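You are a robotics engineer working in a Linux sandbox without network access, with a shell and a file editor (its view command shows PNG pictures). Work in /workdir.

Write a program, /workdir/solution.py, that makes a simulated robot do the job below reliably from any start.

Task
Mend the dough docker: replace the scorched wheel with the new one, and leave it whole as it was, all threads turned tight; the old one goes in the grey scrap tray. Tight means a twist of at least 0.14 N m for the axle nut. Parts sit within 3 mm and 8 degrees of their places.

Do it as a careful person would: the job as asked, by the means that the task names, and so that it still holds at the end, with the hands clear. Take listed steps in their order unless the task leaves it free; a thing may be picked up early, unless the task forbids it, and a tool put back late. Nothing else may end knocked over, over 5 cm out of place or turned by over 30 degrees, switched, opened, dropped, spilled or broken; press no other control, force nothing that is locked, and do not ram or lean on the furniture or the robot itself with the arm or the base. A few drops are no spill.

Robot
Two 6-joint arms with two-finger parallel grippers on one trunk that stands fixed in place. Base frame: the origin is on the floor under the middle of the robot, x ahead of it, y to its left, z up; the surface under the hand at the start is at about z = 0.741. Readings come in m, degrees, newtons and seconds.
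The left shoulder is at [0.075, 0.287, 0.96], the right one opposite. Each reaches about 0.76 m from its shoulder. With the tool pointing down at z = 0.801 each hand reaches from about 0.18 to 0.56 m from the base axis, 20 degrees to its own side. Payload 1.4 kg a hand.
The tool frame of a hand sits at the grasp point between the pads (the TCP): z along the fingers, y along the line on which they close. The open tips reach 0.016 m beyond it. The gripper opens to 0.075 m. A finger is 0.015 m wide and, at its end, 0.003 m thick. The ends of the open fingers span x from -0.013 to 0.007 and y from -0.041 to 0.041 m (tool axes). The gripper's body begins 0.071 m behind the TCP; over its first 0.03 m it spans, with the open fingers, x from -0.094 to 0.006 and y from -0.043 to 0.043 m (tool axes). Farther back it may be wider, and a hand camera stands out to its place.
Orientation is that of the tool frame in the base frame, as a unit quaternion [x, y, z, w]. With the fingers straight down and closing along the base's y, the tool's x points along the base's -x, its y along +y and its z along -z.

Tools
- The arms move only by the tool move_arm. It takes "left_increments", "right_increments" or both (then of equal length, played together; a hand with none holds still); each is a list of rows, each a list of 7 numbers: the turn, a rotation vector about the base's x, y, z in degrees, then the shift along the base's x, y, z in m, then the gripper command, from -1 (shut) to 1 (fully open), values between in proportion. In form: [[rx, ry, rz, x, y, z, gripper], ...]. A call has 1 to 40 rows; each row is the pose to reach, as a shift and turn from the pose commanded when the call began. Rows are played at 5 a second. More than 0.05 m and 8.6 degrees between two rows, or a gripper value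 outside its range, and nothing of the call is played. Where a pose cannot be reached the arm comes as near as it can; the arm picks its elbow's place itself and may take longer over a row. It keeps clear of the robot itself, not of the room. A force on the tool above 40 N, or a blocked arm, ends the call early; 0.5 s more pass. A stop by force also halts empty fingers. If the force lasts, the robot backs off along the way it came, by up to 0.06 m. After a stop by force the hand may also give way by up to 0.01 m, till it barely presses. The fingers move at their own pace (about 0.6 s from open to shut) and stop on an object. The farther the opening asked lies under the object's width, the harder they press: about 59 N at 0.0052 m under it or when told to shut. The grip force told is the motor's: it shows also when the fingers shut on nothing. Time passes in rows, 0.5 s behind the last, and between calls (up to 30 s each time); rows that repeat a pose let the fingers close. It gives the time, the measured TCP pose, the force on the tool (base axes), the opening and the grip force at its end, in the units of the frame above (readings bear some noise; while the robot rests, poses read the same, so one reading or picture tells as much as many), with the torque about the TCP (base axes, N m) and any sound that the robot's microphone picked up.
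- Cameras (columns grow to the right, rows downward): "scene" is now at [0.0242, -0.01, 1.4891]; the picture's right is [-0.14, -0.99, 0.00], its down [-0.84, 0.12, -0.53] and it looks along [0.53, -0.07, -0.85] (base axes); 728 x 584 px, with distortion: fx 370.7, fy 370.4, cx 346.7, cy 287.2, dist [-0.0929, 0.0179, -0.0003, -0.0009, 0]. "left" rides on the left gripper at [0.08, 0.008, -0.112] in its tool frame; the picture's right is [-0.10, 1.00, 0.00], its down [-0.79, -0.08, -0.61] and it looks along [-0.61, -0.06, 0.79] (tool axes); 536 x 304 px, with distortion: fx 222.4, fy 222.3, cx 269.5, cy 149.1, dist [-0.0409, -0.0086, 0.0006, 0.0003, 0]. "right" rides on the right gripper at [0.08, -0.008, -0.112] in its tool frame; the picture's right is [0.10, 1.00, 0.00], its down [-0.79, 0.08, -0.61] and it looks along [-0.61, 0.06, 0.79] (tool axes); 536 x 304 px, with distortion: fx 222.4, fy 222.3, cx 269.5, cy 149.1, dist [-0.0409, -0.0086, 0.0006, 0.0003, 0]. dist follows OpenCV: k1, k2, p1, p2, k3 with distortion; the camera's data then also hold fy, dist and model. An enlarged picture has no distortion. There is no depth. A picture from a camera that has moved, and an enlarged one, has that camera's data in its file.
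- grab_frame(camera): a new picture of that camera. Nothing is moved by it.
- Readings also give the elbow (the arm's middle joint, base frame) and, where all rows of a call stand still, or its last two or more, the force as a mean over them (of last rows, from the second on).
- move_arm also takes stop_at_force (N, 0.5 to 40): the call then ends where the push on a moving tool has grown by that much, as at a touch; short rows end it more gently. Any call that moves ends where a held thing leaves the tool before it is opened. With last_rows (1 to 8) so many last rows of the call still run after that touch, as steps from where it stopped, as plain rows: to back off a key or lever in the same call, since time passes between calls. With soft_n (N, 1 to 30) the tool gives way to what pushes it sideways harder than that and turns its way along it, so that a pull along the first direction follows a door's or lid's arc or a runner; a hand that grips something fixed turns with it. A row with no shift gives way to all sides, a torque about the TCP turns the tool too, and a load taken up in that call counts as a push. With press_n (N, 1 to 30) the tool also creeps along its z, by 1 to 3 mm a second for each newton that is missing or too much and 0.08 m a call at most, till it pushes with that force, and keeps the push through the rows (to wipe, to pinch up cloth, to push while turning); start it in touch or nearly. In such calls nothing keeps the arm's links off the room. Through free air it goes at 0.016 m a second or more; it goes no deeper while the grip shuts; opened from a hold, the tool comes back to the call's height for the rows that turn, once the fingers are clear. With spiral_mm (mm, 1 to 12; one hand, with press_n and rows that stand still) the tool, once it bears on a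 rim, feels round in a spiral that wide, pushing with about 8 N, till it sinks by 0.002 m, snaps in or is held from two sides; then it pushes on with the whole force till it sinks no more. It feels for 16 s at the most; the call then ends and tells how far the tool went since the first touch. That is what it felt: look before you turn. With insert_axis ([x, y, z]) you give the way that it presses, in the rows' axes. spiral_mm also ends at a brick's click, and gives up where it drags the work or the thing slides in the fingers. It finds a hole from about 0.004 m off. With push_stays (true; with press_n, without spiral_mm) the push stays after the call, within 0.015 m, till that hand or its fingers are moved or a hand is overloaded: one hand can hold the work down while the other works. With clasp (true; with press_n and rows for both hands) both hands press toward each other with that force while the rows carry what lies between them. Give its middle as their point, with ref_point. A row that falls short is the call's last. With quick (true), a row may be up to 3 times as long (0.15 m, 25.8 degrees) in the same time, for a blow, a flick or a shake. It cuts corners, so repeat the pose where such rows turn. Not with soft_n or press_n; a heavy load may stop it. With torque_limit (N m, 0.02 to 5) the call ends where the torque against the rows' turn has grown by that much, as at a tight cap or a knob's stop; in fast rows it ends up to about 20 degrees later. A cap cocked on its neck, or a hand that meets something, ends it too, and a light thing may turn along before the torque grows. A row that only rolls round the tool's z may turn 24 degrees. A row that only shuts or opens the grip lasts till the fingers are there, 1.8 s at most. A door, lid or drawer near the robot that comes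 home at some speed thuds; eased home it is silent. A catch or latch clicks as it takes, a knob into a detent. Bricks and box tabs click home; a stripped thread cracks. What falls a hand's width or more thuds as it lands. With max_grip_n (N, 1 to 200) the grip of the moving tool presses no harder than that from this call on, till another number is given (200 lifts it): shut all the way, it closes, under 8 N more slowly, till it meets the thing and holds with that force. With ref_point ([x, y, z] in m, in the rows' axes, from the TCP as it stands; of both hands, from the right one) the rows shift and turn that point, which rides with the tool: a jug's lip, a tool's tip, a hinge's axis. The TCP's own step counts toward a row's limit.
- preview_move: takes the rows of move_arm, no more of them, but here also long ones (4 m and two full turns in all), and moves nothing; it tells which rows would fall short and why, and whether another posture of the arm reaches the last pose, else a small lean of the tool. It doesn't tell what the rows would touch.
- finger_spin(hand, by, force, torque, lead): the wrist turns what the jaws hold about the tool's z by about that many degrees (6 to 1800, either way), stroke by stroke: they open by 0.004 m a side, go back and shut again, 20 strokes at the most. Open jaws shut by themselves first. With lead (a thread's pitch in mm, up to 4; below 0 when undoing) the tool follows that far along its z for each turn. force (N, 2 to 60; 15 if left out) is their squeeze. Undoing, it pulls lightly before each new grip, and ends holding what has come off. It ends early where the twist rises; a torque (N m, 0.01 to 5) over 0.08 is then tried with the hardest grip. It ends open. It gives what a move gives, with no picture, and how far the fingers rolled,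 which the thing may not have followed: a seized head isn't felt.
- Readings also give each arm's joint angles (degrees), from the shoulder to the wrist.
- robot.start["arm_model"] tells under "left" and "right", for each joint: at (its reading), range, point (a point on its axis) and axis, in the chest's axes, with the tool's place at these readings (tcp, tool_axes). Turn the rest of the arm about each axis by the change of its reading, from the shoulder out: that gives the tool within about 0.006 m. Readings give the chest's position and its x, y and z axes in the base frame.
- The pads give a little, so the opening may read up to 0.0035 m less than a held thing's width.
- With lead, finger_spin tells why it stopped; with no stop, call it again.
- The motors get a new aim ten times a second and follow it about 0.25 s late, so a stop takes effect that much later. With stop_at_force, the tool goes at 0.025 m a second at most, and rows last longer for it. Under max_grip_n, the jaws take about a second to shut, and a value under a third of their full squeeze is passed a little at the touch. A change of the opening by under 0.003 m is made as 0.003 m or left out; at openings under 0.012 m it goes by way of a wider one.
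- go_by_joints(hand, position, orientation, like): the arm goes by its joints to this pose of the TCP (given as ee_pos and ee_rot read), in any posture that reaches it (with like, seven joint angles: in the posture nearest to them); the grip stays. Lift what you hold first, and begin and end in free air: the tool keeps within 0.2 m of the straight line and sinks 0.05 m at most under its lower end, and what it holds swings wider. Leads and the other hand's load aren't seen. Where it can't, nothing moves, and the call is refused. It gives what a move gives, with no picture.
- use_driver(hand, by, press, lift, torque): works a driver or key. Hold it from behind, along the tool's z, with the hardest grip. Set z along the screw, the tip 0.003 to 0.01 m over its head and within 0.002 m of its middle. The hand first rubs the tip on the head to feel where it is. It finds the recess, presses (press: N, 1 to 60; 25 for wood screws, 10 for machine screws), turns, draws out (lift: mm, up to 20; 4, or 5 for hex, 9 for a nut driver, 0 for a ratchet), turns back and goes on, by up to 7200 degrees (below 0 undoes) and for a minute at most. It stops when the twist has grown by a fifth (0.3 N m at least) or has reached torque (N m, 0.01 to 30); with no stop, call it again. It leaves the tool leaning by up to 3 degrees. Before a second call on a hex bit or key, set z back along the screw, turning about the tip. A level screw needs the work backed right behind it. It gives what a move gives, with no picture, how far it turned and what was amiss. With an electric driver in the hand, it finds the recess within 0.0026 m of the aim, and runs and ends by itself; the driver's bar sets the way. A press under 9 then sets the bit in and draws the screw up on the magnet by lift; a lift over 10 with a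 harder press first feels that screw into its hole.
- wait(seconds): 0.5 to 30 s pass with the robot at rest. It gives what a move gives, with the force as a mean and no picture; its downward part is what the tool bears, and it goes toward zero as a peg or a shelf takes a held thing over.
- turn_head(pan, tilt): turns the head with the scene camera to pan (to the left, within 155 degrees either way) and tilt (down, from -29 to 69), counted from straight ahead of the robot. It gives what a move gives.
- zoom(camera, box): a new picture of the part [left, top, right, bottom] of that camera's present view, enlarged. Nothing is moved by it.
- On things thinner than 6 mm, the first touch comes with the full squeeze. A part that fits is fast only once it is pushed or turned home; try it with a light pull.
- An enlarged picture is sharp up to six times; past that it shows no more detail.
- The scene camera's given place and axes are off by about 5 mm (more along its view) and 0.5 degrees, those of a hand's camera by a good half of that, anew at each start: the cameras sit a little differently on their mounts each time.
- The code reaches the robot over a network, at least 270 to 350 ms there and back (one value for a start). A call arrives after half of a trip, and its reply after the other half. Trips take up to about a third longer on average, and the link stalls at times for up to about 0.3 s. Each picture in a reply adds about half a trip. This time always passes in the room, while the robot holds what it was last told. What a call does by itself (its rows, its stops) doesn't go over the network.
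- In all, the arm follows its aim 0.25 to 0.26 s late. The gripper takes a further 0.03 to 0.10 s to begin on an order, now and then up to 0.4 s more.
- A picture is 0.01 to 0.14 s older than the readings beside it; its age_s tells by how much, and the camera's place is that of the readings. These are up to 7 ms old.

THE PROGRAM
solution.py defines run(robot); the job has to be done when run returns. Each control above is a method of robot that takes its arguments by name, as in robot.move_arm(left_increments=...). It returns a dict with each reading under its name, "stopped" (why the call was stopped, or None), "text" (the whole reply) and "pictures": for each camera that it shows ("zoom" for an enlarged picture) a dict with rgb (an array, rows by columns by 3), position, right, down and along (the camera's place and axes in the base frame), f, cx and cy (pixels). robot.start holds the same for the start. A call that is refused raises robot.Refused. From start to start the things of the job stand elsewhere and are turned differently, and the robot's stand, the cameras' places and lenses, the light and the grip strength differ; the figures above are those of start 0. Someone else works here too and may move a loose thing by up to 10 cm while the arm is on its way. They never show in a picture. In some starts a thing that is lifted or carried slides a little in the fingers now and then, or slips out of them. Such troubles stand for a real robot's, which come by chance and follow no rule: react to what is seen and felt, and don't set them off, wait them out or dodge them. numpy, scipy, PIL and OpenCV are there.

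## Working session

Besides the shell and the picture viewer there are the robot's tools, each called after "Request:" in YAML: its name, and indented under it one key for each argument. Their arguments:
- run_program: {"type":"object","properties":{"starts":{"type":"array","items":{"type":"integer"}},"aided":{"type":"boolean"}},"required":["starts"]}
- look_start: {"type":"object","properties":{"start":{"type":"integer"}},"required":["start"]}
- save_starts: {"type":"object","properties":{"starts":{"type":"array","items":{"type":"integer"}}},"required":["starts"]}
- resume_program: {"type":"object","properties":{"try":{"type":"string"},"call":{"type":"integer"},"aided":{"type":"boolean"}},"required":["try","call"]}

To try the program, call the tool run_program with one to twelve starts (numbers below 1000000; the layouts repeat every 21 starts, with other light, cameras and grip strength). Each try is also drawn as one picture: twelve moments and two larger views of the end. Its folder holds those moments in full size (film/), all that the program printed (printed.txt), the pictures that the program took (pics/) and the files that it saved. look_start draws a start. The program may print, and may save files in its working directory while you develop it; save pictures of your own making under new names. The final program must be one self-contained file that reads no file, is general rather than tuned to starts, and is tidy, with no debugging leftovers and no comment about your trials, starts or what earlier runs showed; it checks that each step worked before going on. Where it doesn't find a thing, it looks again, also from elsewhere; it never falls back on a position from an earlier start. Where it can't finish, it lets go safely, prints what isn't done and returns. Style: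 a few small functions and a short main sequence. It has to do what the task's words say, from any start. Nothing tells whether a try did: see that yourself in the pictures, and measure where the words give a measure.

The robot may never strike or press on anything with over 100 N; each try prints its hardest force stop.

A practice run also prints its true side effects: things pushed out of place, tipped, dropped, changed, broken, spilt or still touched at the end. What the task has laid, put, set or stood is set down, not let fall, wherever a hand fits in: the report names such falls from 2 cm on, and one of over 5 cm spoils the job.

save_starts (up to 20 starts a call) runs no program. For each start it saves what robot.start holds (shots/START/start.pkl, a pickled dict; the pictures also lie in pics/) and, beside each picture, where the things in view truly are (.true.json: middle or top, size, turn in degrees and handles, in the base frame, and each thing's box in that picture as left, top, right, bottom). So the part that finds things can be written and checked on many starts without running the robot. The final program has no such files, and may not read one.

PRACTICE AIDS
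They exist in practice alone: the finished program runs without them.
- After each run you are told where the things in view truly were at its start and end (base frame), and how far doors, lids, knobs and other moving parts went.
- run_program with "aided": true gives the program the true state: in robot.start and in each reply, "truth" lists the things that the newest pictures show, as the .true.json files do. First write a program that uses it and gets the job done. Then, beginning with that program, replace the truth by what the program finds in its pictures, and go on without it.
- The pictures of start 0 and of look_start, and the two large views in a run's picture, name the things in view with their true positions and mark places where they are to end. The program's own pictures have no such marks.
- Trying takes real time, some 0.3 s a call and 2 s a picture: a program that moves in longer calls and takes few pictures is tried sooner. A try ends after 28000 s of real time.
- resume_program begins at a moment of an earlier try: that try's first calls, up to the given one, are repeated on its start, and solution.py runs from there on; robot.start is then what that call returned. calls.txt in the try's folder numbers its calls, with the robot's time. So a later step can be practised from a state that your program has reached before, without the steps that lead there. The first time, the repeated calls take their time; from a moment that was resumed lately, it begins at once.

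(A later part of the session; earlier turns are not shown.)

Request:
run_program:
  starts: [5,7,10,14,17,19,6,8]
  aided: true

```text
start 5: the program ran to its end; ended at 959 s after 634 calls; force stops 0; side effects: none; picture: runs/021_start5/film.png
truly, at the start (base frame, m): spiked wheel middle [0.535, 0.144, 0.765], turned -97.0 degrees; spacer middle [0.535, 0.144, 0.777], turned -97.0 degrees; spiked wheel middle [0.535, 0.144, 0.789], turned -97.0 degrees; spacer middle [0.535, 0.144, 0.801], turned -97.0 degrees; spiked wheel middle [0.535, 0.144, 0.813], turned -97.0 degrees; spacer middle [0.535, 0.144, 0.825], turned -97.0 degrees; new wheel middle [0.621, 0.134, 0.745], turned -121.0 degrees; spacer middle [0.535, 0.144, 0.849], turned -97.0 degrees; spiked wheel middle [0.535, 0.144, 0.86], turned -97.0 degrees; spacer middle [0.535, 0.144, 0.872], turned -97.0 degrees; spiked wheel middle [0.535, 0.144, 0.884], turned -97.0 degrees; axle nut middle [0.535, 0.144, 0.902], turned -97.0 degrees; scorched wheel middle [0.535, 0.144, 0.837], turned -97.0 degrees; grey scrap tray top [0.453, -0.179, 0.743], turned -122.0 degrees; scrap tray middle [0.453, -0.179, 0.754], turned -122.0 degrees; docker frame middle [0.524, 0.054, 0.829], turned -97.0 degrees
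truly, at the end (base frame, m): spiked wheel middle [0.535, 0.144, 0.765], turned -98.0 degrees; spiked wheel middle [0.535, 0.144, 0.789], turned -98.0 degrees; spiked wheel middle [0.535, 0.144, 0.813], turned -98.0 degrees; new wheel middle [0.535, 0.144, 0.837], turned -106.0 degrees; spiked wheel middle [0.535, 0.144, 0.86], turned -94.0 degrees; spacer middle [0.535, 0.144, 0.872], turned -96.0 degrees; spiked wheel middle [0.535, 0.144, 0.884], turned -93.0 degrees; axle nut middle [0.535, 0.144, 0.91], turned 58.0 degrees; scorched wheel middle [0.45, -0.165, 0.749], turned -110.0 degrees; grey scrap tray top [0.453, -0.181, 0.743], turned -122.0 degrees; scrap tray middle [0.453, -0.181, 0.754], turned -122.0 degrees
Trying again: the scorched wheel is not in the tray.
Trying again: the axle was not seen.
Trying again: the axle nut was not found.
Trying again: the axle was not seen.
Trying again: the axle was not seen.
Not done: the axle nut was not found.

start 7: the program ran to its end; ended at 659 s after 463 calls; force stops 0; side effects: dk old is still touched; picture: runs/021_start7/film.png
truly, at the start (base frame, m): spiked wheel middle [0.456, 0.136, 0.764], turned -79.0 degrees; spacer middle [0.456, 0.136, 0.776], turned -79.0 degrees; spiked wheel middle [0.456, 0.136, 0.788], turned -79.0 degrees; spacer middle [0.456, 0.136, 0.8], turned -79.0 degrees; spiked wheel middle [0.456, 0.136, 0.812], turned -79.0 degrees; spacer middle [0.456, 0.136, 0.824], turned -79.0 degrees; new wheel middle [0.557, 0.09, 0.745], turned 123.0 degrees; spacer middle [0.456, 0.136, 0.848], turned -79.0 degrees; spiked wheel middle [0.456, 0.136, 0.86], turned -79.0 degrees; spacer middle [0.456, 0.136, 0.872], turned -79.0 degrees; spiked wheel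 middle [0.456, 0.136, 0.884], turned -79.0 degrees; axle nut middle [0.456, 0.136, 0.901], turned -79.0 degrees; scorched wheel middle [0.456, 0.136, 0.836], turned -79.0 degrees; grey scrap tray top [0.627, -0.084, 0.743], turned -106.0 degrees; docker frame middle [0.473, 0.047, 0.828], turned -79.0 degrees; scrap tray middle [0.627, -0.084, 0.754], turned -106.0 degrees
truly, at the end (base frame, m): spiked wheel middle [0.456, 0.136, 0.765], turned -79.0 degrees; spiked wheel middle [0.456, 0.136, 0.788], turned -79.0 degrees; spiked wheel middle [0.456, 0.136, 0.812], turned -79.0 degrees; spacer middle [0.456, 0.136, 0.824], turned -79.0 degrees; new wheel middle [0.557, 0.09, 0.745], turned 123.0 degrees; spacer middle [0.381, 0.004, 0.745], turned -100.0 degrees; spiked wheel middle [0.379, 0.26, 0.745], turned -64.0 degrees; spacer middle [0.463, 0.241, 0.745], turned -71.0 degrees; spiked wheel middle [0.341, 0.162, 0.745], turned -83.0 degrees; axle nut middle [0.363, 0.082, 0.748], turned 65.0 degrees; scorched wheel middle [0.267, -0.487, 0.983], turned 166.0 degrees; grey scrap tray top [0.627, -0.084, 0.743], turned -106.0 degrees
Trying again: the right arm was stopped on its way.
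Trying again: the scrap tray is out of reach.
Trying again: the scrap tray is out of reach.
Trying again: the scrap tray is out of reach.
Not done: the scrap tray is out of reach.

start 10: the program ran to its end; ended at 1154 s after 670 calls; force stops 0; side effects: none; picture: runs/021_start10/film.png
truly, at the start (base frame, m): spiked wheel middle [0.468, 0.119, 0.763], turned -86.0 degrees; spacer middle [0.468, 0.119, 0.775], turned -86.0 degrees; spiked wheel middle [0.468, 0.119, 0.787], turned -86.0 degrees; spacer middle [0.468, 0.119, 0.799], turned -86.0 degrees; spiked wheel middle [0.468, 0.119, 0.811], turned -86.0 degrees; spacer middle [0.468, 0.119, 0.823], turned -86.0 degrees; new wheel middle [0.586, 0.137, 0.743], turned 51.0 degrees; spacer middle [0.468, 0.119, 0.847], turned -86.0 degrees; spiked wheel middle [0.468, 0.119, 0.859], turned -86.0 degrees; spacer middle [0.468, 0.119, 0.871], turned -86.0 degrees; spiked wheel middle [0.468, 0.119, 0.883], turned -86.0 degrees; axle nut middle [0.468, 0.119, 0.901], turned -115.0 degrees; scorched wheel middle [0.468, 0.119, 0.835], turned -86.0 degrees; grey scrap tray top [0.62, -0.191, 0.741], turned -72.0 degrees; scrap tray middle [0.62, -0.191, 0.752], turned -72.0 degrees; docker frame middle [0.475, 0.029, 0.827], turned -86.0 degrees
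truly, at the end (base frame, m): spiked wheel middle [0.468, 0.12, 0.763], turned -85.0 degrees; spiked wheel middle [0.468, 0.12, 0.787], turned -85.0 degrees; spiked wheel middle [0.468, 0.12, 0.811], turned -85.0 degrees; new wheel middle [0.468, 0.12, 0.835], turned 52.0 degrees; spiked wheel middle [0.467, 0.119, 0.859], turned -84.0 degrees; spacer middle [0.468, 0.12, 0.871], turned -109.0 degrees; spiked wheel middle [0.468, 0.12, 0.883], turned -87.0 degrees; axle nut middle [0.468, 0.12, 0.9], turned 18.0 degrees; scorched wheel middle [0.614, -0.198, 0.747], turned 166.0 degrees; grey scrap tray top [0.622, -0.19, 0.741], turned -73.0 degrees
The docker is mended.

start 14: the program ran to its end; ended at 1185 s after 663 calls; force stops 0; side effects: none; picture: runs/021_start14/film.png
truly, at the start (base frame, m): spiked wheel middle [0.526, 0.089, 0.759], turned -99.0 degrees; spiked wheel middle [0.526, 0.089, 0.782], turned -99.0 degrees; spiked wheel middle [0.526, 0.089, 0.806], turned -99.0 degrees; new wheel middle [0.446, 0.072, 0.739], turned -144.0 degrees; spiked wheel middle [0.526, 0.089, 0.854], turned -99.0 degrees; spiked wheel middle [0.526, 0.089, 0.878], turned -99.0 degrees; axle nut middle [0.526, 0.089, 0.897], turned -157.0 degrees; scorched wheel middle [0.526, 0.089, 0.83], turned -99.0 degrees; grey scrap tray top [0.36, -0.224, 0.737], turned -87.0 degrees; scrap tray middle [0.36, -0.224, 0.748], turned -87.0 degrees; docker frame middle [0.511, 0.0, 0.823], turned -99.0 degrees
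truly, at the end (base frame, m): spiked wheel middle [0.526, 0.089, 0.759], turned -99.0 degrees; spiked wheel middle [0.526, 0.089, 0.782], turned -99.0 degrees; spiked wheel middle [0.526, 0.089, 0.806], turned -99.0 degrees; new wheel middle [0.525, 0.089, 0.83], turned -153.0 degrees; spiked wheel middle [0.525, 0.089, 0.854], turned -119.0 degrees; spacer middle [0.526, 0.089, 0.866], turned -97.0 degrees; spiked wheel middle [0.525, 0.089, 0.878], turned -30.0 degrees; axle nut middle [0.525, 0.089, 0.896], turned 15.0 degrees; scorched wheel middle [0.363, -0.225, 0.743], turned -133.0 degrees; grey scrap tray top [0.36, -0.225, 0.737], turned -87.0 degrees; scrap tray middle [0.36, -0.225, 0.748], turned -87.0 degrees
Trying again: the scorched wheel is not in the tray.
Trying again: the scorched wheel did not come to rest where it should.
Trying again: the nut is not to be seen on the axle.
Trying again: the axle nut cannot be reached.
Trying again: the axle nut cannot be reached.
Trying again: the axle nut cannot be reached.
Not done: the axle nut cannot be reached.

start 17: the program ran to its end; ended at 1154 s after 701 calls; force stops 0; side effects: none; picture: runs/021_start17/film.png
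truly, at the start (base frame, m): spiked wheel middle [0.539, 0.232, 0.769], turned -78.0 degrees; spacer middle [0.539, 0.232, 0.781], turned -78.0 degrees; spiked wheel middle [0.539, 0.232, 0.793], turned -78.0 degrees; spacer middle [0.539, 0.232, 0.805], turned -78.0 degrees; spiked wheel middle [0.539, 0.232, 0.817], turned -78.0 degrees; spacer middle [0.539, 0.232, 0.829], turned -78.0 degrees; new wheel middle [0.438, 0.44, 0.749], turned 44.0 degrees; spacer middle [0.539, 0.232, 0.853], turned -78.0 degrees; spiked wheel middle [0.539, 0.232, 0.865], turned -78.0 degrees; spacer middle [0.539, 0.232, 0.877], turned -78.0 degrees; spiked wheel middle [0.539, 0.232, 0.889], turned -78.0 degrees; axle nut middle [0.539, 0.232, 0.907], turned 107.0 degrees; scorched wheel middle [0.539, 0.232, 0.841], turned -78.0 degrees; grey scrap tray top [0.708, 0.074, 0.747], turned -81.0 degrees; docker frame middle [0.558, 0.143, 0.833], turned -78.0 degrees
truly, at the end (base frame, m): spiked wheel middle [0.539, 0.232, 0.769], turned -78.0 degrees; spiked wheel middle [0.539, 0.232, 0.793], turned -78.0 degrees; spiked wheel middle [0.539, 0.232, 0.817], turned -78.0 degrees; new wheel middle [0.538, 0.231, 0.841], turned 19.0 degrees; spiked wheel middle [0.538, 0.231, 0.865], turned -85.0 degrees; spacer middle [0.538, 0.231, 0.877], turned -82.0 degrees; spiked wheel middle [0.539, 0.231, 0.889], turned -83.0 degrees; axle nut middle [0.539, 0.231, 0.906], turned 101.0 degrees; scorched wheel middle [0.702, 0.088, 0.753], turned -103.0 degrees; grey scrap tray top [0.704, 0.074, 0.747], turned -81.0 degrees
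Trying again: the fingers missed the spacer.
Trying again: the nut is not to be seen on the axle.
Trying again: the axle was not seen.
Trying again: the axle was not seen.
Trying again: the axle was not seen.
Not done: the axle was not seen.

start 19: the program ran to its end; ended at 1214 s after 703 calls; force stops 0; side effects: none; picture: runs/021_start19/film.png
truly, at the start (base frame, m): spiked wheel middle [0.442, 0.251, 0.768], turned -82.0 degrees; spacer middle [0.442, 0.251, 0.78], turned -82.0 degrees; spiked wheel middle [0.442, 0.251, 0.792], turned -82.0 degrees; spacer middle [0.442, 0.251, 0.804], turned -82.0 degrees; spiked wheel middle [0.442, 0.251, 0.816], turned -82.0 degrees; spacer middle [0.442, 0.251, 0.828], turned -82.0 degrees; new wheel middle [0.263, 0.268, 0.748], turned 133.0 degrees; spacer middle [0.442, 0.251, 0.851], turned -82.0 degrees; spiked wheel middle [0.442, 0.251, 0.863], turned -82.0 degrees; spacer middle [0.442, 0.251, 0.875], turned -82.0 degrees; spiked wheel middle [0.442, 0.251, 0.887], turned -82.0 degrees; axle nut middle [0.442, 0.251, 0.905], turned 20.0 degrees; scorched wheel middle [0.442, 0.251, 0.839], turned -82.0 degrees; grey scrap tray top [0.561, -0.075, 0.746], turned -79.0 degrees; scrap tray middle [0.561, -0.075, 0.757], turned -79.0 degrees; docker frame middle [0.454, 0.161, 0.832], turned -82.0 degrees
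truly, at the end (base frame, m): spiked wheel middle [0.442, 0.25, 0.768], turned -83.0 degrees; spiked wheel middle [0.442, 0.25, 0.792], turned -83.0 degrees; spiked wheel middle [0.442, 0.25, 0.816], turned -83.0 degrees; new wheel middle [0.442, 0.25, 0.839], turned 142.0 degrees; spiked wheel middle [0.442, 0.25, 0.863], turned -82.0 degrees; spacer middle [0.442, 0.25, 0.875], turned -82.0 degrees; spiked wheel middle [0.442, 0.25, 0.887], turned -113.0 degrees; axle nut middle [0.442, 0.25, 0.906], turned 172.0 degrees; scorched wheel middle [0.559, -0.074, 0.752], turned -120.0 degrees; grey scrap tray top [0.56, -0.076, 0.746], turned -79.0 degrees; docker frame middle [0.454, 0.16, 0.832], turned -83.0 degrees
Trying again: the left arm was stopped on its way.
Trying again: the nut is not to be seen on the axle.
Trying again: the axle was not seen.
Trying again: the axle was not seen.
Trying again: the axle was not seen.
Not done: the axle was not seen.

start 6: the program ran to its end; ended at 610 s after 299 calls; force stops 0; side effects: none; picture: runs/021_start6/film.png
truly, at the start (base frame, m): spiked wheel middle [0.495, 0.125, 0.769], turned -92.0 degrees; spacer middle [0.495, 0.125, 0.781], turned -92.0 degrees; spiked wheel middle [0.495, 0.125, 0.793], turned -92.0 degrees; spacer middle [0.495, 0.125, 0.805], turned -92.0 degrees; spiked wheel middle [0.495, 0.125, 0.817], turned -92.0 degrees; spacer middle [0.495, 0.125, 0.828], turned -92.0 degrees; new wheel middle [0.394, 0.229, 0.749], turned -105.0 degrees; spacer middle [0.495, 0.125, 0.852], turned -92.0 degrees; spiked wheel middle [0.495, 0.125, 0.864], turned -92.0 degrees; spacer middle [0.495, 0.125, 0.876], turned -92.0 degrees; spiked wheel middle [0.495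, 0.125, 0.888], turned -92.0 degrees; axle nut middle [0.495, 0.125, 0.907], turned -165.0 degrees; scorched wheel middle [0.495, 0.125, 0.84], turned -92.0 degrees; grey scrap tray top [0.504, -0.209, 0.747], turned -96.0 degrees; scrap tray middle [0.504, -0.209, 0.758], turned -96.0 degrees; docker frame middle [0.491, 0.035, 0.833], turned -92.0 degrees
truly, at the end (base frame, m): spiked wheel middle [0.495, 0.126, 0.769], turned -92.0 degrees; spiked wheel middle [0.495, 0.126, 0.793], turned -92.0 degrees; spiked wheel middle [0.495, 0.126, 0.817], turned -92.0 degrees; spacer middle [0.495, 0.126, 0.829], turned -92.0 degrees; new wheel middle [0.394, 0.229, 0.749], turned -105.0 degrees; spacer middle [0.327, 0.178, 0.749], turned -96.0 degrees; spiked wheel middle [0.458, 0.321, 0.749], turned -68.0 degrees; spacer middle [0.386, 0.015, 0.749], turned -113.0 degrees; spiked wheel middle [0.384, 0.12, 0.749], turned -102.0 degrees; axle nut middle [0.5, 0.24, 0.752], turned 8.0 degrees; scorched wheel middle [0.521, -0.192, 0.753], turned -89.0 degrees; grey scrap tray top [0.504, -0.209, 0.747], turned -96.0 degrees; scrap tray middle [0.504, -0.209, 0.758], turned -96.0 degrees
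Trying again: the left arm was stopped on its way.
Trying again: the scorched wheel was not found.
Trying again: the scorched wheel was not found.
Trying again: the scorched wheel was not found.
Not done: the scorched wheel was not found.

start 8: the program ran to its end; ended at 632 s after 433 calls; force stops 0; side effects: none; picture: runs/021_start8/film.png
truly, at the start (base frame, m): spiked wheel middle [0.442, 0.272, 0.773], turned -82.0 degrees; spacer middle [0.442, 0.272, 0.785], turned -82.0 degrees; spiked wheel middle [0.442, 0.272, 0.797], turned -82.0 degrees; spacer middle [0.442, 0.272, 0.809], turned -82.0 degrees; spiked wheel middle [0.442, 0.272, 0.821], turned -82.0 degrees; spacer middle [0.442, 0.272, 0.833], turned -82.0 degrees; new wheel middle [0.342, 0.093, 0.753], turned -69.0 degrees; spacer middle [0.442, 0.272, 0.856], turned -82.0 degrees; spiked wheel middle [0.442, 0.272, 0.868], turned -82.0 degrees; spacer middle [0.442, 0.272, 0.88], turned -82.0 degrees; spiked wheel middle [0.442, 0.272, 0.892], turned -82.0 degrees; axle nut middle [0.442, 0.272, 0.91], turned -82.0 degrees; scorched wheel middle [0.442, 0.272, 0.845], turned -82.0 degrees; grey scrap tray top [0.561, -0.059, 0.751], turned -92.0 degrees; docker frame middle [0.455, 0.182, 0.837], turned -82.0 degrees; scrap tray middle [0.561, -0.059, 0.762], turned -92.0 degrees
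truly, at the end (base frame, m): spiked wheel middle [0.441, 0.272, 0.773], turned -80.0 degrees; spiked wheel middle [0.441, 0.272, 0.797], turned -80.0 degrees; spiked wheel middle [0.441, 0.272, 0.821], turned -80.0 degrees; new wheel middle [0.342, 0.093, 0.753], turned -69.0 degrees; spacer middle [0.439, 0.443, 0.753], turned -56.0 degrees; spiked wheel middle [0.289, 0.216, 0.753], turned -123.0 degrees; spacer middle [0.363, 0.177, 0.753], turned -98.0 degrees; spiked wheel middle [0.377, 0.381, 0.753], turned -63.0 degrees; scorched wheel middle [0.572, -0.053, 0.757], turned -107.0 degrees; grey scrap tray top [0.565, -0.058, 0.751], turned -92.0 degrees; scrap tray middle [0.565, -0.058, 0.762], turned -92.0 degrees; docker frame middle [0.455, 0.183, 0.837], turned -81.0 degrees; bran tin middle [0.874, -0.19, 0.838], turned -82.0 degrees; docker leaflet middle [0.68, 0.319, 0.88], turned -70.0 degrees
Trying again: the left arm was stopped on its way.
Trying again: the left arm was stopped on its way.
Trying again: the left arm was stopped on its way.
Trying again: the left arm was stopped on its way.
Trying again: the left arm was stopped on its way.
Not done: the left arm was stopped on its way.
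CRASH Snag('the left arm was stopped on its way')
```

```bash
cd /workdir/runs; for s in 5 7 10 14 17 19 6 8; do echo "-- $s"; grep -E "^==|PRINT" 021_start$s/out.txt | awk '/^==/{printf "%s:%s ", $2, $(NF-5); next}{print; }' ; echo; done | cut -c1-250; tail -1 021_start10/out.txt
```

```text
-- 5
0:0 1:19 2:160 3:184 4:209 5:234 6:260 7:270 PRINT Trying again: the scorched wheel is not in the tray.
8:311 9:385 10:432 11:470 12:518 13:560 PRINT Trying again: the axle was not seen.
PRINT Trying again: the axle nut was not found.
PRINT Trying again: the axle was not seen.
PRINT Trying again: the axle was not seen.
PRINT Not done: the axle nut was not found.
end:634 
-- 7
0:0 1:19 2:162 3:187 4:211 5:234 6:258 7:269 PRINT Trying again: the right arm was stopped on its way.
PRINT Trying again: the scrap tray is out of reach.
PRINT Trying again: the scrap tray is out of reach.
PRINT Trying again: the scrap tray is out of reach.
PRINT Not done: the scrap tray is out of reach.
end:463 
-- 10
0:0 1:19 2:146 3:170 4:194 5:227 6:252 7:264 8:307 9:355 10:397 11:439 12:483 13:518 PRINT The docker is mended.
end:670 
-- 14
0:0 1:18 2:142 3:167 4:191 5:215 6:243 7:253 PRINT Trying again: the scorched wheel is not in the tray.
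PRINT Trying again: the scorched wheel did not come to rest where it should.
8:301 9:347 10:396 11:436 12:477 13:513 PRINT Trying again: the nut is not to be seen on the axle.
PRINT Trying again: the axle nut cannot be reached.
PRINT Trying again: the axle nut cannot be reached.
PRINT Trying again: the axle nut cannot be reached.
PRINT Not done: the axle nut cannot be reached.
end:663 
-- 17
0:0 1:19 2:155 3:178 4:206 5:231 6:257 7:270 8:289 9:335 PRINT Trying again: the fingers missed the spacer.
10:412 11:455 12:495 13:532 PRINT Trying again: the nut is not to be seen on the axle.
PRINT Trying again: the axle was not seen.
PRINT Trying again: the axle was not seen.
PRINT Trying again: the axle was not seen.
PRINT Not done: the axle was not seen.
end:701 
-- 19
0:0 1:19 2:161 PRINT Trying again: the left arm was stopped on its way.
3:183 4:206 5:229 6:254 7:264 8:287 9:400 10:447 11:491 12:526 13:565 PRINT Trying again: the nut is not to be seen on the axle.
PRINT Trying again: the axle was not seen.
PRINT Trying again: the axle was not seen.
PRINT Trying again: the axle was not seen.
PRINT Not done: the axle was not seen.
end:703 
-- 6
0:0 1:19 2:143 3:166 4:190 5:214 6:238 7:249 PRINT Trying again: the left arm was stopped on its way.
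PRINT Trying again: the scorched wheel was not found.
PRINT Trying again: the scorched wheel was not found.
PRINT Trying again: the scorched wheel was not found.
PRINT Not done: the scorched wheel was not found.
end:299 
-- 8
0:0 1:20 2:173 3:197 4:221 5:255 6:283 7:294 PRINT Trying again: the left arm was stopped on its way.
8:317 PRINT Trying again: the left arm was stopped on its way.
PRINT Trying again: the left arm was stopped on its way.
PRINT Trying again: the left arm was stopped on its way.
PRINT Trying again: the left arm was stopped on its way.
PRINT Not done: the left arm was stopped on its way.
end:433 
== end call 670 t1154 real 3897s cpu 76s
```

```bash
cd /workdir/runs; sed -n '/^== 13/,$p' 021_start10/out.txt | grep -vE "grip_nut|shut" | sed -E 's/ t[0-9]+\/[0-9]+//; s/\[ +/[/g; s/ +/ /g' | cut -c1-150
```

```text
== 13 put_nut_on () call 518 t833 real 2232s cpu 69s
 way way_to_take nut ('left', '[381.8 37.7 752.1]', 'swing 36', 30, '[25.0 21.9]')
 #520 l rise p [459.7 119.0 949.8] lag [1.6 -1.6 6.3] [-0.2 -0.3 -0.2] h-24 F [1.5 -2.5 -0.3] Mz 0.07 w 68.0 
 #521 l travel p [374.7 39.5 951.1] lag [1.5 -1.5 5.0] [-0.2 -0.3 0.3] h-4 F [0.4 0.6 -0.3] Mz -0.06 w 48.2 
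 #522 l travel p [375.0 39.0 804.0] lag [1.2 -1.0 -0.1] [0.2 0.0 -0.0] h-3 F [-1.4 0.8 0.7] Mz 0.02 w 48.2 
 *523 see_loose nut score 0.82 fit 0.75 p [381.0 38.8 749.9] tilt [0.9 0.0] yaw 3
 looks axle nut True face [51.0 40.0 37.0] rel -0.99 -1.01 -1.01
 lean [2.3 0.1 0.0] p [381.9 38.8 750.0]
 #524 l settle p [375.7 40.2 767.9] lag [0.5 -1.1 -0.1] [0.2 0.4 -0.2] h-3 F [-0.9 0.6 0.6] Mz 0.07 w 48.2 
 #525 l lower p [374.8 40.7 762.3] lag [1.9 -2.6 1.5] [0.1 0.2 -0.3] h-3 F [-2.4 1.4 0.5] Mz 0.02 w 48.2 
 #526 l settle p [377.2 37.6 763.6] lag [0.8 -1.1 0.2] [-0.0 0.3 -0.2] h-3 F [-0.7 0.7 0.3] Mz -0.04 w 48.2 
 #527 l settle p [376.7 38.8 763.0] lag [0.3 -0.7 0.8] [-0.1 0.3 -0.2] h-3 F [-0.4 -1.1 -0.5] Mz 0.02 w 48.2 
 #529 l rise p [374.3 40.5 784.1] lag [2.7 -2.4 5.9] [-0.6 -0.4 -0.1] h-4 F [-0.3 1.3 -0.9] Mz 0.01 w 30.4 
 #530 l rise p [377.1 41.1 949.4] lag [-0.1 -3.0 6.7] [-0.5 -0.4 -0.2] h-3 F [-2.0 2.3 -1.3] Mz 0.05 w 30.4 
 #531 l travel p [462.5 118.3 952.6] lag [1.7 -1.3 3.5] [-0.3 0.1 -0.3] h-24 F [-4.0 1.1 -1.6] Mz 0.05 w 30.4 
 #532 l travel p [463.3 117.6 947.3] lag [0.9 -0.6 -0.7] [-0.3 0.2 -0.2] h-24 F [-0.4 -0.7 -0.5] Mz 0.00 w 30.4 
 *533 see_held nut score 0.77 fit 0.72 p [468.8 115.3 935.2] tilt [-0.4 0.0] yaw -18
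 *534 see_axle wheel score 0.54 fit 0.68 p [470.1 116.1 888.4] tilt [-0.8 0.1] yaw -147
 lean [2.4 0.9 0.0] p [469.3 116.2 888.3]
 #535 l lower p [462.8 117.7 942.1] lag [1.9 0.2 0.5] [-0.1 -0.3 -0.1] h-24 F [-2.8 1.8 -1.3] Mz -0.02 w 30.4 
 #536 l lower p [463.9 118.5 936.6] lag [1.5 0.3 2.0] [0.2 -0.3 0.1] h-25 F [4.2 -2.3 0.7] Mz -0.01 w 30.4 
 #537 l lower p [463.4 119.8 933.1] lag [1.7 -0.9 1.5] [-0.0 -0.2 -0.1] h-24 F [-0.6 -0.8 0.5] Mz -0.04 w 30.4 
 #538 l lower p [463.5 119.2 930.3] lag [1.7 -1.4 0.3] [-0.1 -0.1 -0.2] h-24 F [-2.3 0.8 -0.8] Mz 0.01 w 30.4 
 #539 l lower p [465.5 118.3 928.4] lag [-0.3 -1.1 -1.8] [0.2 0.1 -0.1] h-25 F [-4.1 1.6 -1.3] Mz 0.08 w 30.4 
 #540 l lower p [463.3 116.8 924.4] lag [-0.0 0.7 -1.8] [0.1 0.4 0.2] h-25 F [-3.0 1.1 -0.3] Mz -0.02 w 30.4 
 #541 l lower p [464.4 118.5 924.7] lag [-0.9 0.9 -5.3] [0.0 0.8 0.2] h-25 F [0.1 -0.2 3.4] Mz 0.01 w 30.4 
 #542 l lower p [464.5 118.3 924.5] lag [-1.9 1.2 -8.6] [0.2 1.5 0.2] h-25 F [-0.5 0.7 4.7] Mz -0.04 w 30.4 
 #543 l open p [464.2 117.8 924.8] lag [-1.6 1.7 -8.9] [0.2 1.6 0.4] h-25 F [0.1 -0.8 0.4] Mz -0.01 w 48.5 
 TRUE axle nut 0.467 0.120 0.908 y20 t0
 #544 l spin_nut p [463.0 118.0 924.3] lag [1.1 0.5 0.9] [-0.2 0.2 -0.0] h-24 F [0.4 0.1 0.4] Mz 0.00 w 48.5 
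 *545 see_axle wheel score 0.43 fit 0.63 p [469.2 116.1 888.2] tilt [-0.2 -0.1] yaw -148
 lean [2.3 1.0 -0.0] p [469.1 116.1 888.2]
 *545 lift_over nut score 0.82 fit 0.77 p [469.1 116.0 912.9] tilt [-0.1 -0.3] yaw -126
 lift 7.03
 #548 l spin_nut p [468.8 120.6 924.3] lag [-1.7 0.8 -2.6] [0.5 0.7 -0.2] h-69 F [-2.9 -0.6 -0.2] Mz 0.06 w 31.0 
 #549 l open p [465.9 121.8 921.0] lag [1.2 -0.4 0.7] [0.1 0.1 -0.2] h-69 F [-1.7 -0.2 -1.1] Mz 0.00 w 47.9 
 TRUE axle nut 0.468 0.120 0.907 y-70 t0
 #552 l spin_nut p [468.3 119.3 926.0] lag [-1.2 2.1 -4.3] [0.8 0.9 -0.2] h-69 F [-4.8 -0.1 -0.5] Mz 0.12 w 31.0 
 #553 l open p [468.8 120.1 925.7] lag [-1.7 1.3 -4.0] [0.7 0.9 -0.4] h-69 F [0.4 -0.1 0.8] Mz 0.00 w 48.2 
 TRUE axle nut 0.468 0.120 0.907 y-160 t0
 #556 l spin_nut p [468.3 120.6 925.5] lag [-1.2 0.8 -3.8] [0.6 1.1 -0.2] h-69 F [-2.0 -0.2 1.6] Mz 0.12 w 31.0 
 #557 l open p [467.5 120.7 924.8] lag [-0.4 0.7 -3.1] [0.6 1.0 -0.2] h-69 F [0.2 0.6 0.5] Mz 0.01 w 48.2 
 TRUE axle nut 0.468 0.120 0.907 y111 t0
 #560 l spin_nut p [468.1 119.8 925.3] lag [-1.0 1.6 -3.6] [0.8 1.1 -0.3] h-69 F [-2.7 0.5 0.5] Mz 0.08 w 31.0 
 #561 l open p [468.3 120.2 924.8] lag [-1.2 1.2 -3.1] [0.8 1.1 -0.0] h-70 F [-1.7 0.5 -0.3] Mz 0.05 w 48.2 
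 TRUE axle nut 0.468 0.120 0.907 y21 t0
 #562 l spin_nut p [462.6 119.9 920.2] lag [1.3 -1.5 4.5] [-0.1 -0.4 0.1] h-24 F [-1.7 1.7 -1.5] Mz -0.10 w 48.2 
 *563 see_axle wheel score 0.45 fit 0.67 p [469.3 114.3 887.9] tilt [-0.1 -0.0] yaw -149
 lean [2.3 1.1 -0.0] p [469.3 114.3 887.9]
 *563 lift_over nut score 0.84 fit 0.78 p [469.2 114.3 911.5] tilt [-0.3 -0.4] yaw -124
 lift 5.97
 #566 l spin_nut p [469.0 119.8 924.3] lag [-1.7 -0.2 -3.9] [0.6 1.0 -0.2] h-70 F [-3.4 1.1 -0.4] Mz 0.08 w 31.0 
 #567 l open p [468.2 119.5 924.3] lag [-0.9 0.1 -3.9] [0.5 1.1 -0.0] h-70 F [0.2 0.1 0.3] Mz 0.00 w 47.9 
 TRUE axle nut 0.468 0.120 0.906 y-68 t0
 #570 l spin_nut p [467.9 119.1 923.4] lag [-0.6 0.5 -3.0] [0.2 0.9 -0.2] h-70 F [-3.1 0.5 -0.4] Mz 0.07 w 31.0 
 #571 l open p [468.3 119.5 922.6] lag [-1.0 0.1 -2.2] [0.3 0.8 -0.1] h-70 F [-0.3 0.6 -0.4] Mz 0.02 w 47.9 
 TRUE axle nut 0.468 0.120 0.906 y-157 t0
 #574 l spin_nut p [468.7 120.4 924.4] lag [-1.4 -0.8 -4.0] [0.6 1.0 -0.2] h-70 F [-4.2 1.2 0.3] Mz 0.08 w 31.0 
 #575 l open p [468.2 119.9 924.5] lag [-0.9 -0.3 -4.1] [0.6 0.9 -0.2] h-70 F [-0.8 -0.9 0.7] Mz 0.04 w 47.9 
 TRUE axle nut 0.468 0.120 0.906 y113 t0
 #578 l spin_nut p [468.6 120.3 924.3] lag [-1.3 -0.7 -3.9] [0.4 0.9 -0.3] h-70 F [-3.1 0.4 -0.7] Mz 0.09 w 31.0 
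 #579 l open p [467.8 119.6 922.6] lag [-0.5 0.0 -2.2] [0.3 0.7 -0.3] h-69 F [-0.1 -0.2 0.7] Mz 0.00 w 47.9 
 TRUE axle nut 0.468 0.120 0.905 y24 t0
 #580 l spin_nut p [462.8 118.3 919.3] lag [1.3 -1.7 4.1] [-0.2 -0.5 0.0] h-24 F [-2.9 1.4 -0.5] Mz -0.05 w 47.9 
 *581 see_axle wheel score 0.48 fit 0.68 p [469.3 113.9 887.8] tilt [0.0 -0.0] yaw -149
 lean [2.3 1.1 -0.0] p [469.3 113.9 887.8]
 *581 lift_over nut score 0.83 fit 0.74 p [469.3 114.0 910.2] tilt [-0.2 -0.2] yaw -122
 lift 4.84
 #584 l spin_nut p [468.3 119.9 922.3] lag [-1.0 -0.6 -1.2] [0.3 1.1 -0.6] h-69 F [-4.3 1.4 -0.9] Mz 0.10 w 31.0 
 #585 l open p [468.3 119.6 922.7] lag [-1.0 -0.3 -1.6] [0.4 1.1 -0.4] h-70 F [-0.4 0.7 -0.2] Mz 0.02 w 47.9 
 TRUE axle nut 0.468 0.120 0.905 y-66 t0
 #588 l spin_nut p [468.5 120.2 921.5] lag [-1.2 -0.9 -0.4] [0.1 0.8 -0.5] h-69 F [-1.9 0.6 0.1] Mz 0.05 w 31.0 
 #589 l open p [468.3 120.0 921.8] lag [-1.0 -0.7 -0.7] [-0.0 0.9 -0.4] h-69 F [-0.3 0.3 0.1] Mz 0.04 w 47.9 
 TRUE axle nut 0.468 0.120 0.905 y-155 t0
 #592 l spin_nut p [468.2 120.1 923.1] lag [-0.9 -0.8 -2.0] [0.2 1.0 -0.5] h-69 F [-4.7 0.4 0.2] Mz 0.11 w 31.0 
 #593 l open p [467.3 120.1 922.1] lag [0.0 -0.8 -1.0] [-0.0 0.7 -0.5] h-69 F [-1.3 0.5 0.4] Mz 0.01 w 47.9 
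 TRUE axle nut 0.468 0.120 0.904 y116 t0
 #596 l spin_nut p [468.3 120.9 922.6] lag [-1.0 -1.6 -1.5] [-0.1 0.8 -0.3] h-70 F [-5.9 0.9 -0.7] Mz 0.05 w 31.0 
 #597 l open p [467.7 119.7 922.0] lag [-0.4 -0.4 -0.9] [0.0 0.6 -0.3] h-69 F [0.0 1.0 -0.2] Mz 0.00 w 47.9 
 TRUE axle nut 0.468 0.120 0.904 y27 t0
 #598 l spin_nut p [462.9 116.6 917.4] lag [1.2 -0.3 4.7] [-0.1 -0.3 0.1] h-25 F [3.7 0.3 -0.1] Mz -0.06 w 47.9 
 *599 see_axle wheel score 0.46 fit 0.66 p [469.2 114.2 888.2] tilt [-0.1 -0.1] yaw -149
 lean [2.2 1.2 0.0] p [469.2 114.1 888.3]
 *599 lift_over nut score 0.76 fit 0.80 p [469.2 114.2 909.4] tilt [-0.0 -0.1] yaw -118
 lift 3.53
 #602 l spin_nut p [468.5 118.7 922.9] lag [-1.3 0.8 -2.7] [0.3 1.1 -0.5] h-70 F [-1.2 -0.4 2.8] Mz 0.08 w 30.7 
 #603 l open p [466.7 120.0 920.6] lag [0.5 -0.5 -0.4] [0.3 0.5 -0.3] h-69 F [-1.0 0.8 0.3] Mz 0.05 w 47.9 
 TRUE spacer 0.469 0.120 0.847 y-83 t0; axle nut 0.468 0.120 0.904 y-62 t0
 #606 l spin_nut p [467.8 120.5 921.6] lag [-0.6 -1.0 -1.4] [-0.1 0.9 -0.6] h-69 F [-1.8 0.1 0.7] Mz 0.09 w 30.7 
 #607 l open p [466.8 119.3 921.0] lag [0.4 0.2 -0.8] [0.2 0.6 -0.4] h-69 F [-0.5 0.8 0.4] Mz -0.02 w 47.9 
 TRUE axle nut 0.468 0.120 0.903 y-150 t0
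 #610 l spin_nut p [468.1 119.7 920.2] lag [-0.9 -0.2 0.0] [0.1 0.8 -0.3] h-70 F [-1.4 0.0 -1.2] Mz 0.09 w 30.7 
 #611 l open p [467.8 119.5 919.9] lag [-0.6 -0.0 0.3] [-0.2 0.5 -0.2] h-70 F [-2.0 -0.4 -1.3] Mz 0.02 w 47.9 
 TRUE axle nut 0.468 0.120 0.903 y121 t0
 #614 l spin_nut p [467.8 119.8 921.9] lag [-0.6 -0.3 -1.7] [-0.1 1.0 -0.3] h-70 F [-0.6 1.4 0.4] Mz 0.05 w 30.7 
 #615 l open p [466.8 120.1 920.3] lag [0.4 -0.6 -0.1] [-0.2 0.5 -0.2] h-70 F [-1.2 -0.7 -0.5] Mz 0.02 w 47.9 
 TRUE axle nut 0.468 0.120 0.903 y32 t0
 #616 l spin_nut p [462.2 117.3 916.2] lag [1.8 -0.8 5.0] [-0.4 -0.5 -0.1] h-24 F [1.5 -0.3 1.0] Mz -0.05 w 47.9 
 *617 see_axle wheel score 0.50 fit 0.63 p [469.1 114.0 888.0] tilt [0.0 -0.1] yaw -149
 lean [2.1 1.1 0.0] p [469.1 114.0 888.0]
 *617 lift_over nut score 0.81 fit 0.77 p [469.2 114.2 908.0] tilt [-0.4 -0.2] yaw -149
 lift 2.39
 #620 l spin_nut p [467.6 120.1 920.9] lag [-0.5 -0.8 -2.1] [0.1 1.0 -0.7] h-69 F [-4.8 1.6 0.3] Mz 0.10 w 30.7 
 #621 l open p [467.9 120.0 919.7] lag [-0.8 -0.7 -0.9] [-0.1 0.7 -0.5] h-69 F [-1.1 -0.2 -0.3] Mz 0.02 w 47.9 
 TRUE axle nut 0.468 0.120 0.903 y-57 t0
 #624 l spin_nut p [468.1 119.4 920.7] lag [-1.0 -0.1 -1.9] [0.3 1.0 -0.7] h-69 F [-1.7 0.8 0.6] Mz 0.09 w 30.4 
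 #625 l open p [468.2 119.4 920.2] lag [-1.1 -0.1 -1.4] [0.4 0.8 -0.5] h-69 F [-0.4 0.1 0.7] Mz -0.01 w 47.5 
 TRUE axle nut 0.468 0.120 0.902 y-145 t0
 #628 l spin_nut p [467.4 119.7 920.0] lag [-0.3 -0.4 -1.2] [-0.1 0.8 -0.8] h-69 F [-1.6 -0.2 0.5] Mz 0.04 w 30.4 
 #629 l open p [467.6 120.0 920.2] lag [-0.5 -0.7 -1.4] [-0.0 0.9 -0.7] h-69 F [-1.3 1.2 -0.5] Mz -0.01 w 48.5 
 TRUE axle nut 0.468 0.120 0.902 y126 t0
 #632 l spin_nut p [468.6 119.8 919.0] lag [-1.5 -0.5 -0.2] [0.3 1.0 -0.7] h-69 F [-0.1 0.0 -0.6] Mz 0.06 w 30.4 
 #633 l open p [466.8 119.5 918.5] lag [0.3 -0.2 0.3] [0.2 0.6 -0.3] h-69 F [-1.7 0.7 -0.4] Mz -0.03 w 48.5 
 TRUE axle nut 0.468 0.119 0.902 y37 t0
 #634 l spin_nut p [462.6 116.3 915.7] lag [1.3 0.0 4.1] [-0.3 -0.3 0.2] h-25 F [4.1 -1.1 0.0] Mz -0.11 w 48.5 
 *635 see_axle wheel score 0.50 fit 0.66 p [468.4 113.6 888.4] tilt [-0.0 0.1] yaw -149
 lean [2.3 1.2 -0.0] p [468.4 113.6 888.5]
 *635 lift_over nut score 0.81 fit 0.70 p [468.5 113.8 907.0] tilt [-0.1 -0.2] yaw -145
 lift 1.04
 #638 l spin_nut p [467.5 120.2 920.4] lag [-1.1 -1.2 -2.5] [0.3 1.0 -0.8] h-69 F [0.6 0.0 -0.1] Mz 0.01 w 30.4 
 #639 l open p [466.4 119.6 920.2] lag [0.0 -0.6 -2.3] [0.1 0.9 -0.5] h-70 F [-1.0 -0.4 -0.1] Mz 0.02 w 48.5 
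 TRUE axle nut 0.468 0.119 0.901 y-52 t0
 #642 l spin_nut p [467.4 119.6 919.0] lag [-1.0 -0.6 -1.1] [-0.2 1.0 -0.5] h-70 F [-3.2 0.8 1.2] Mz 0.12 w 30.4 
 #643 l open p [466.1 119.7 918.2] lag [0.3 -0.7 -0.3] [0.0 0.4 -0.5] h-69 F [-1.4 0.4 0.4] Mz 0.03 w 48.5 
 TRUE axle nut 0.468 0.119 0.901 y-141 t0
 #646 l spin_nut p [467.3 120.5 918.6] lag [-0.9 -1.5 -0.7] [-0.1 1.0 -0.7] h-69 F [-4.3 2.4 0.3] Mz 0.09 w 30.4 
 #647 l open p [466.0 120.3 918.2] lag [0.4 -1.3 -0.3] [-0.2 0.4 -0.7] h-69 F [-1.5 -0.1 0.4] Mz 0.01 w 48.5 
 TRUE axle nut 0.468 0.119 0.901 y129 t0
 #650 l spin_nut p [468.1 119.4 920.5] lag [-1.7 -0.4 -2.6] [0.2 1.1 -1.0] h-69 F [-1.9 0.2 0.6] Mz 0.10 w 30.4 
 #651 l open p [466.9 119.1 920.0] lag [-0.5 -0.1 -2.1] [0.2 0.9 -0.4] h-70 F [-1.0 0.1 -0.2] Mz 0.03 w 48.2 
 TRUE axle nut 0.468 0.120 0.900 y40 t0
 #652 l spin_nut p [461.6 116.2 914.7] lag [1.6 -0.2 4.2] [-0.3 -0.5 0.2] h-25 F [0.9 -0.1 0.0] Mz -0.05 w 48.2 
 *653 see_axle wheel score 0.48 fit 0.65 p [468.7 113.9 888.1] tilt [-0.0 -0.3] yaw -149
 lean [1.9 1.2 -0.0] p [468.7 113.7 888.2]
 *653 lift_over nut score 0.81 fit 0.79 p [469.0 114.3 905.6] tilt [-0.4 -0.2] yaw -140
 lift 0.01
 #656 l tighten p [463.2 113.2 918.0] lag [0.1 -1.2 -1.5] [0.2 0.5 -0.5] h18 F [1.8 -1.4 1.4] Mz 0.12 w 30.7 
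 #657 l tighten p [463.5 113.6 918.1] lag [-0.3 -1.3 -1.6] [0.2 0.6 -1.0] h16 F [0.0 -0.4 2.8] Mz 0.09 w 30.7 
 #658 l tighten p [464.1 113.5 918.1] lag [-1.0 -0.9 -1.6] [0.2 0.3 -1.2] h13 F [0.7 0.4 2.1] Mz 0.19 w 30.7 
 #659 l tighten p [463.6 114.2 917.9] lag [-0.5 -1.3 -1.4] [0.2 0.6 -1.5] h10 F [-2.8 0.6 0.6] Mz 0.21 w 30.7 
 #660 l tighten p [464.0 114.0 918.3] lag [-1.0 -0.8 -1.8] [0.1 0.6 -1.8] h7 F [0.2 -0.2 1.3] Mz 0.22 w 30.7 
 #661 l tighten p [464.2 113.6 918.6] lag [-1.2 -0.1 -2.1] [0.1 0.7 -1.6] h4 F [1.3 0.0 4.5] Mz 0.17 w 30.7 
 #662 l tighten p [464.2 113.8 918.7] lag [-1.2 -0.0 -2.2] [0.2 0.7 -1.6] h1 F [-2.3 0.7 2.2] Mz 0.25 w 30.7 
 #663 l tighten p [465.1 115.7 919.4] lag [-2.1 -1.6 -2.9] [0.4 0.8 -1.7] h-2 F [3.5 -2.2 2.7] Mz 0.34 w 30.7 
 #664 l tighten p [465.3 115.3 919.3] lag [-2.3 -0.9 -2.8] [0.7 1.0 -3.0] h-3 F [0.7 -1.0 2.6] Mz 0.51 w 30.7 
 #665 l tighten p [466.5 116.4 919.6] lag [-3.4 -1.7 -3.1] [0.6 1.0 -2.7] h-7 F [0.9 -0.6 -0.3] Mz 0.45 w 31.0 
 #666 l open p [462.9 116.1 916.4] lag [0.2 -1.4 0.1] [0.1 0.4 -0.7] h-9 F [-0.4 -0.4 0.8] Mz 0.04 w 47.9 
 TRUE axle nut 0.468 0.120 0.900 y18 t0
 #667 l spin_nut p [462.2 116.3 913.5] lag [1.3 -0.2 4.0] [-0.3 -0.1 -0.4] h-24 F [-1.0 -0.1 -0.5] Mz 0.03 w 47.9 
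 *668 see_axle wheel score 0.50 fit 0.63 p [468.0 115.7 888.4] tilt [0.1 0.0] yaw -148
 lean [2.0 1.1 0.0] p [468.0 115.7 888.6]
 *668 lift_over nut score 0.81 fit 0.66 p [468.3 116.4 905.9] tilt [-0.4 0.1] yaw -126
 lift 0.03
PRINT The docker is mended.
 #669 l rise p [461.9 115.9 949.9] lag [1.6 0.2 5.8] [-0.4 -0.1 -0.2] h-25 F [-1.9 0.9 -1.0] Mz -0.02 w 47.9 
 #670 l step_aside p [268.2 480.4 997.3] lag [1.8 -0.4 2.7] [-0.1 0.4 0.9] h39 F [-1.4 -1.3 -1.9] Mz 0.04 w 47.9 
== end call 670 t1154 real 3897s cpu 76s
```

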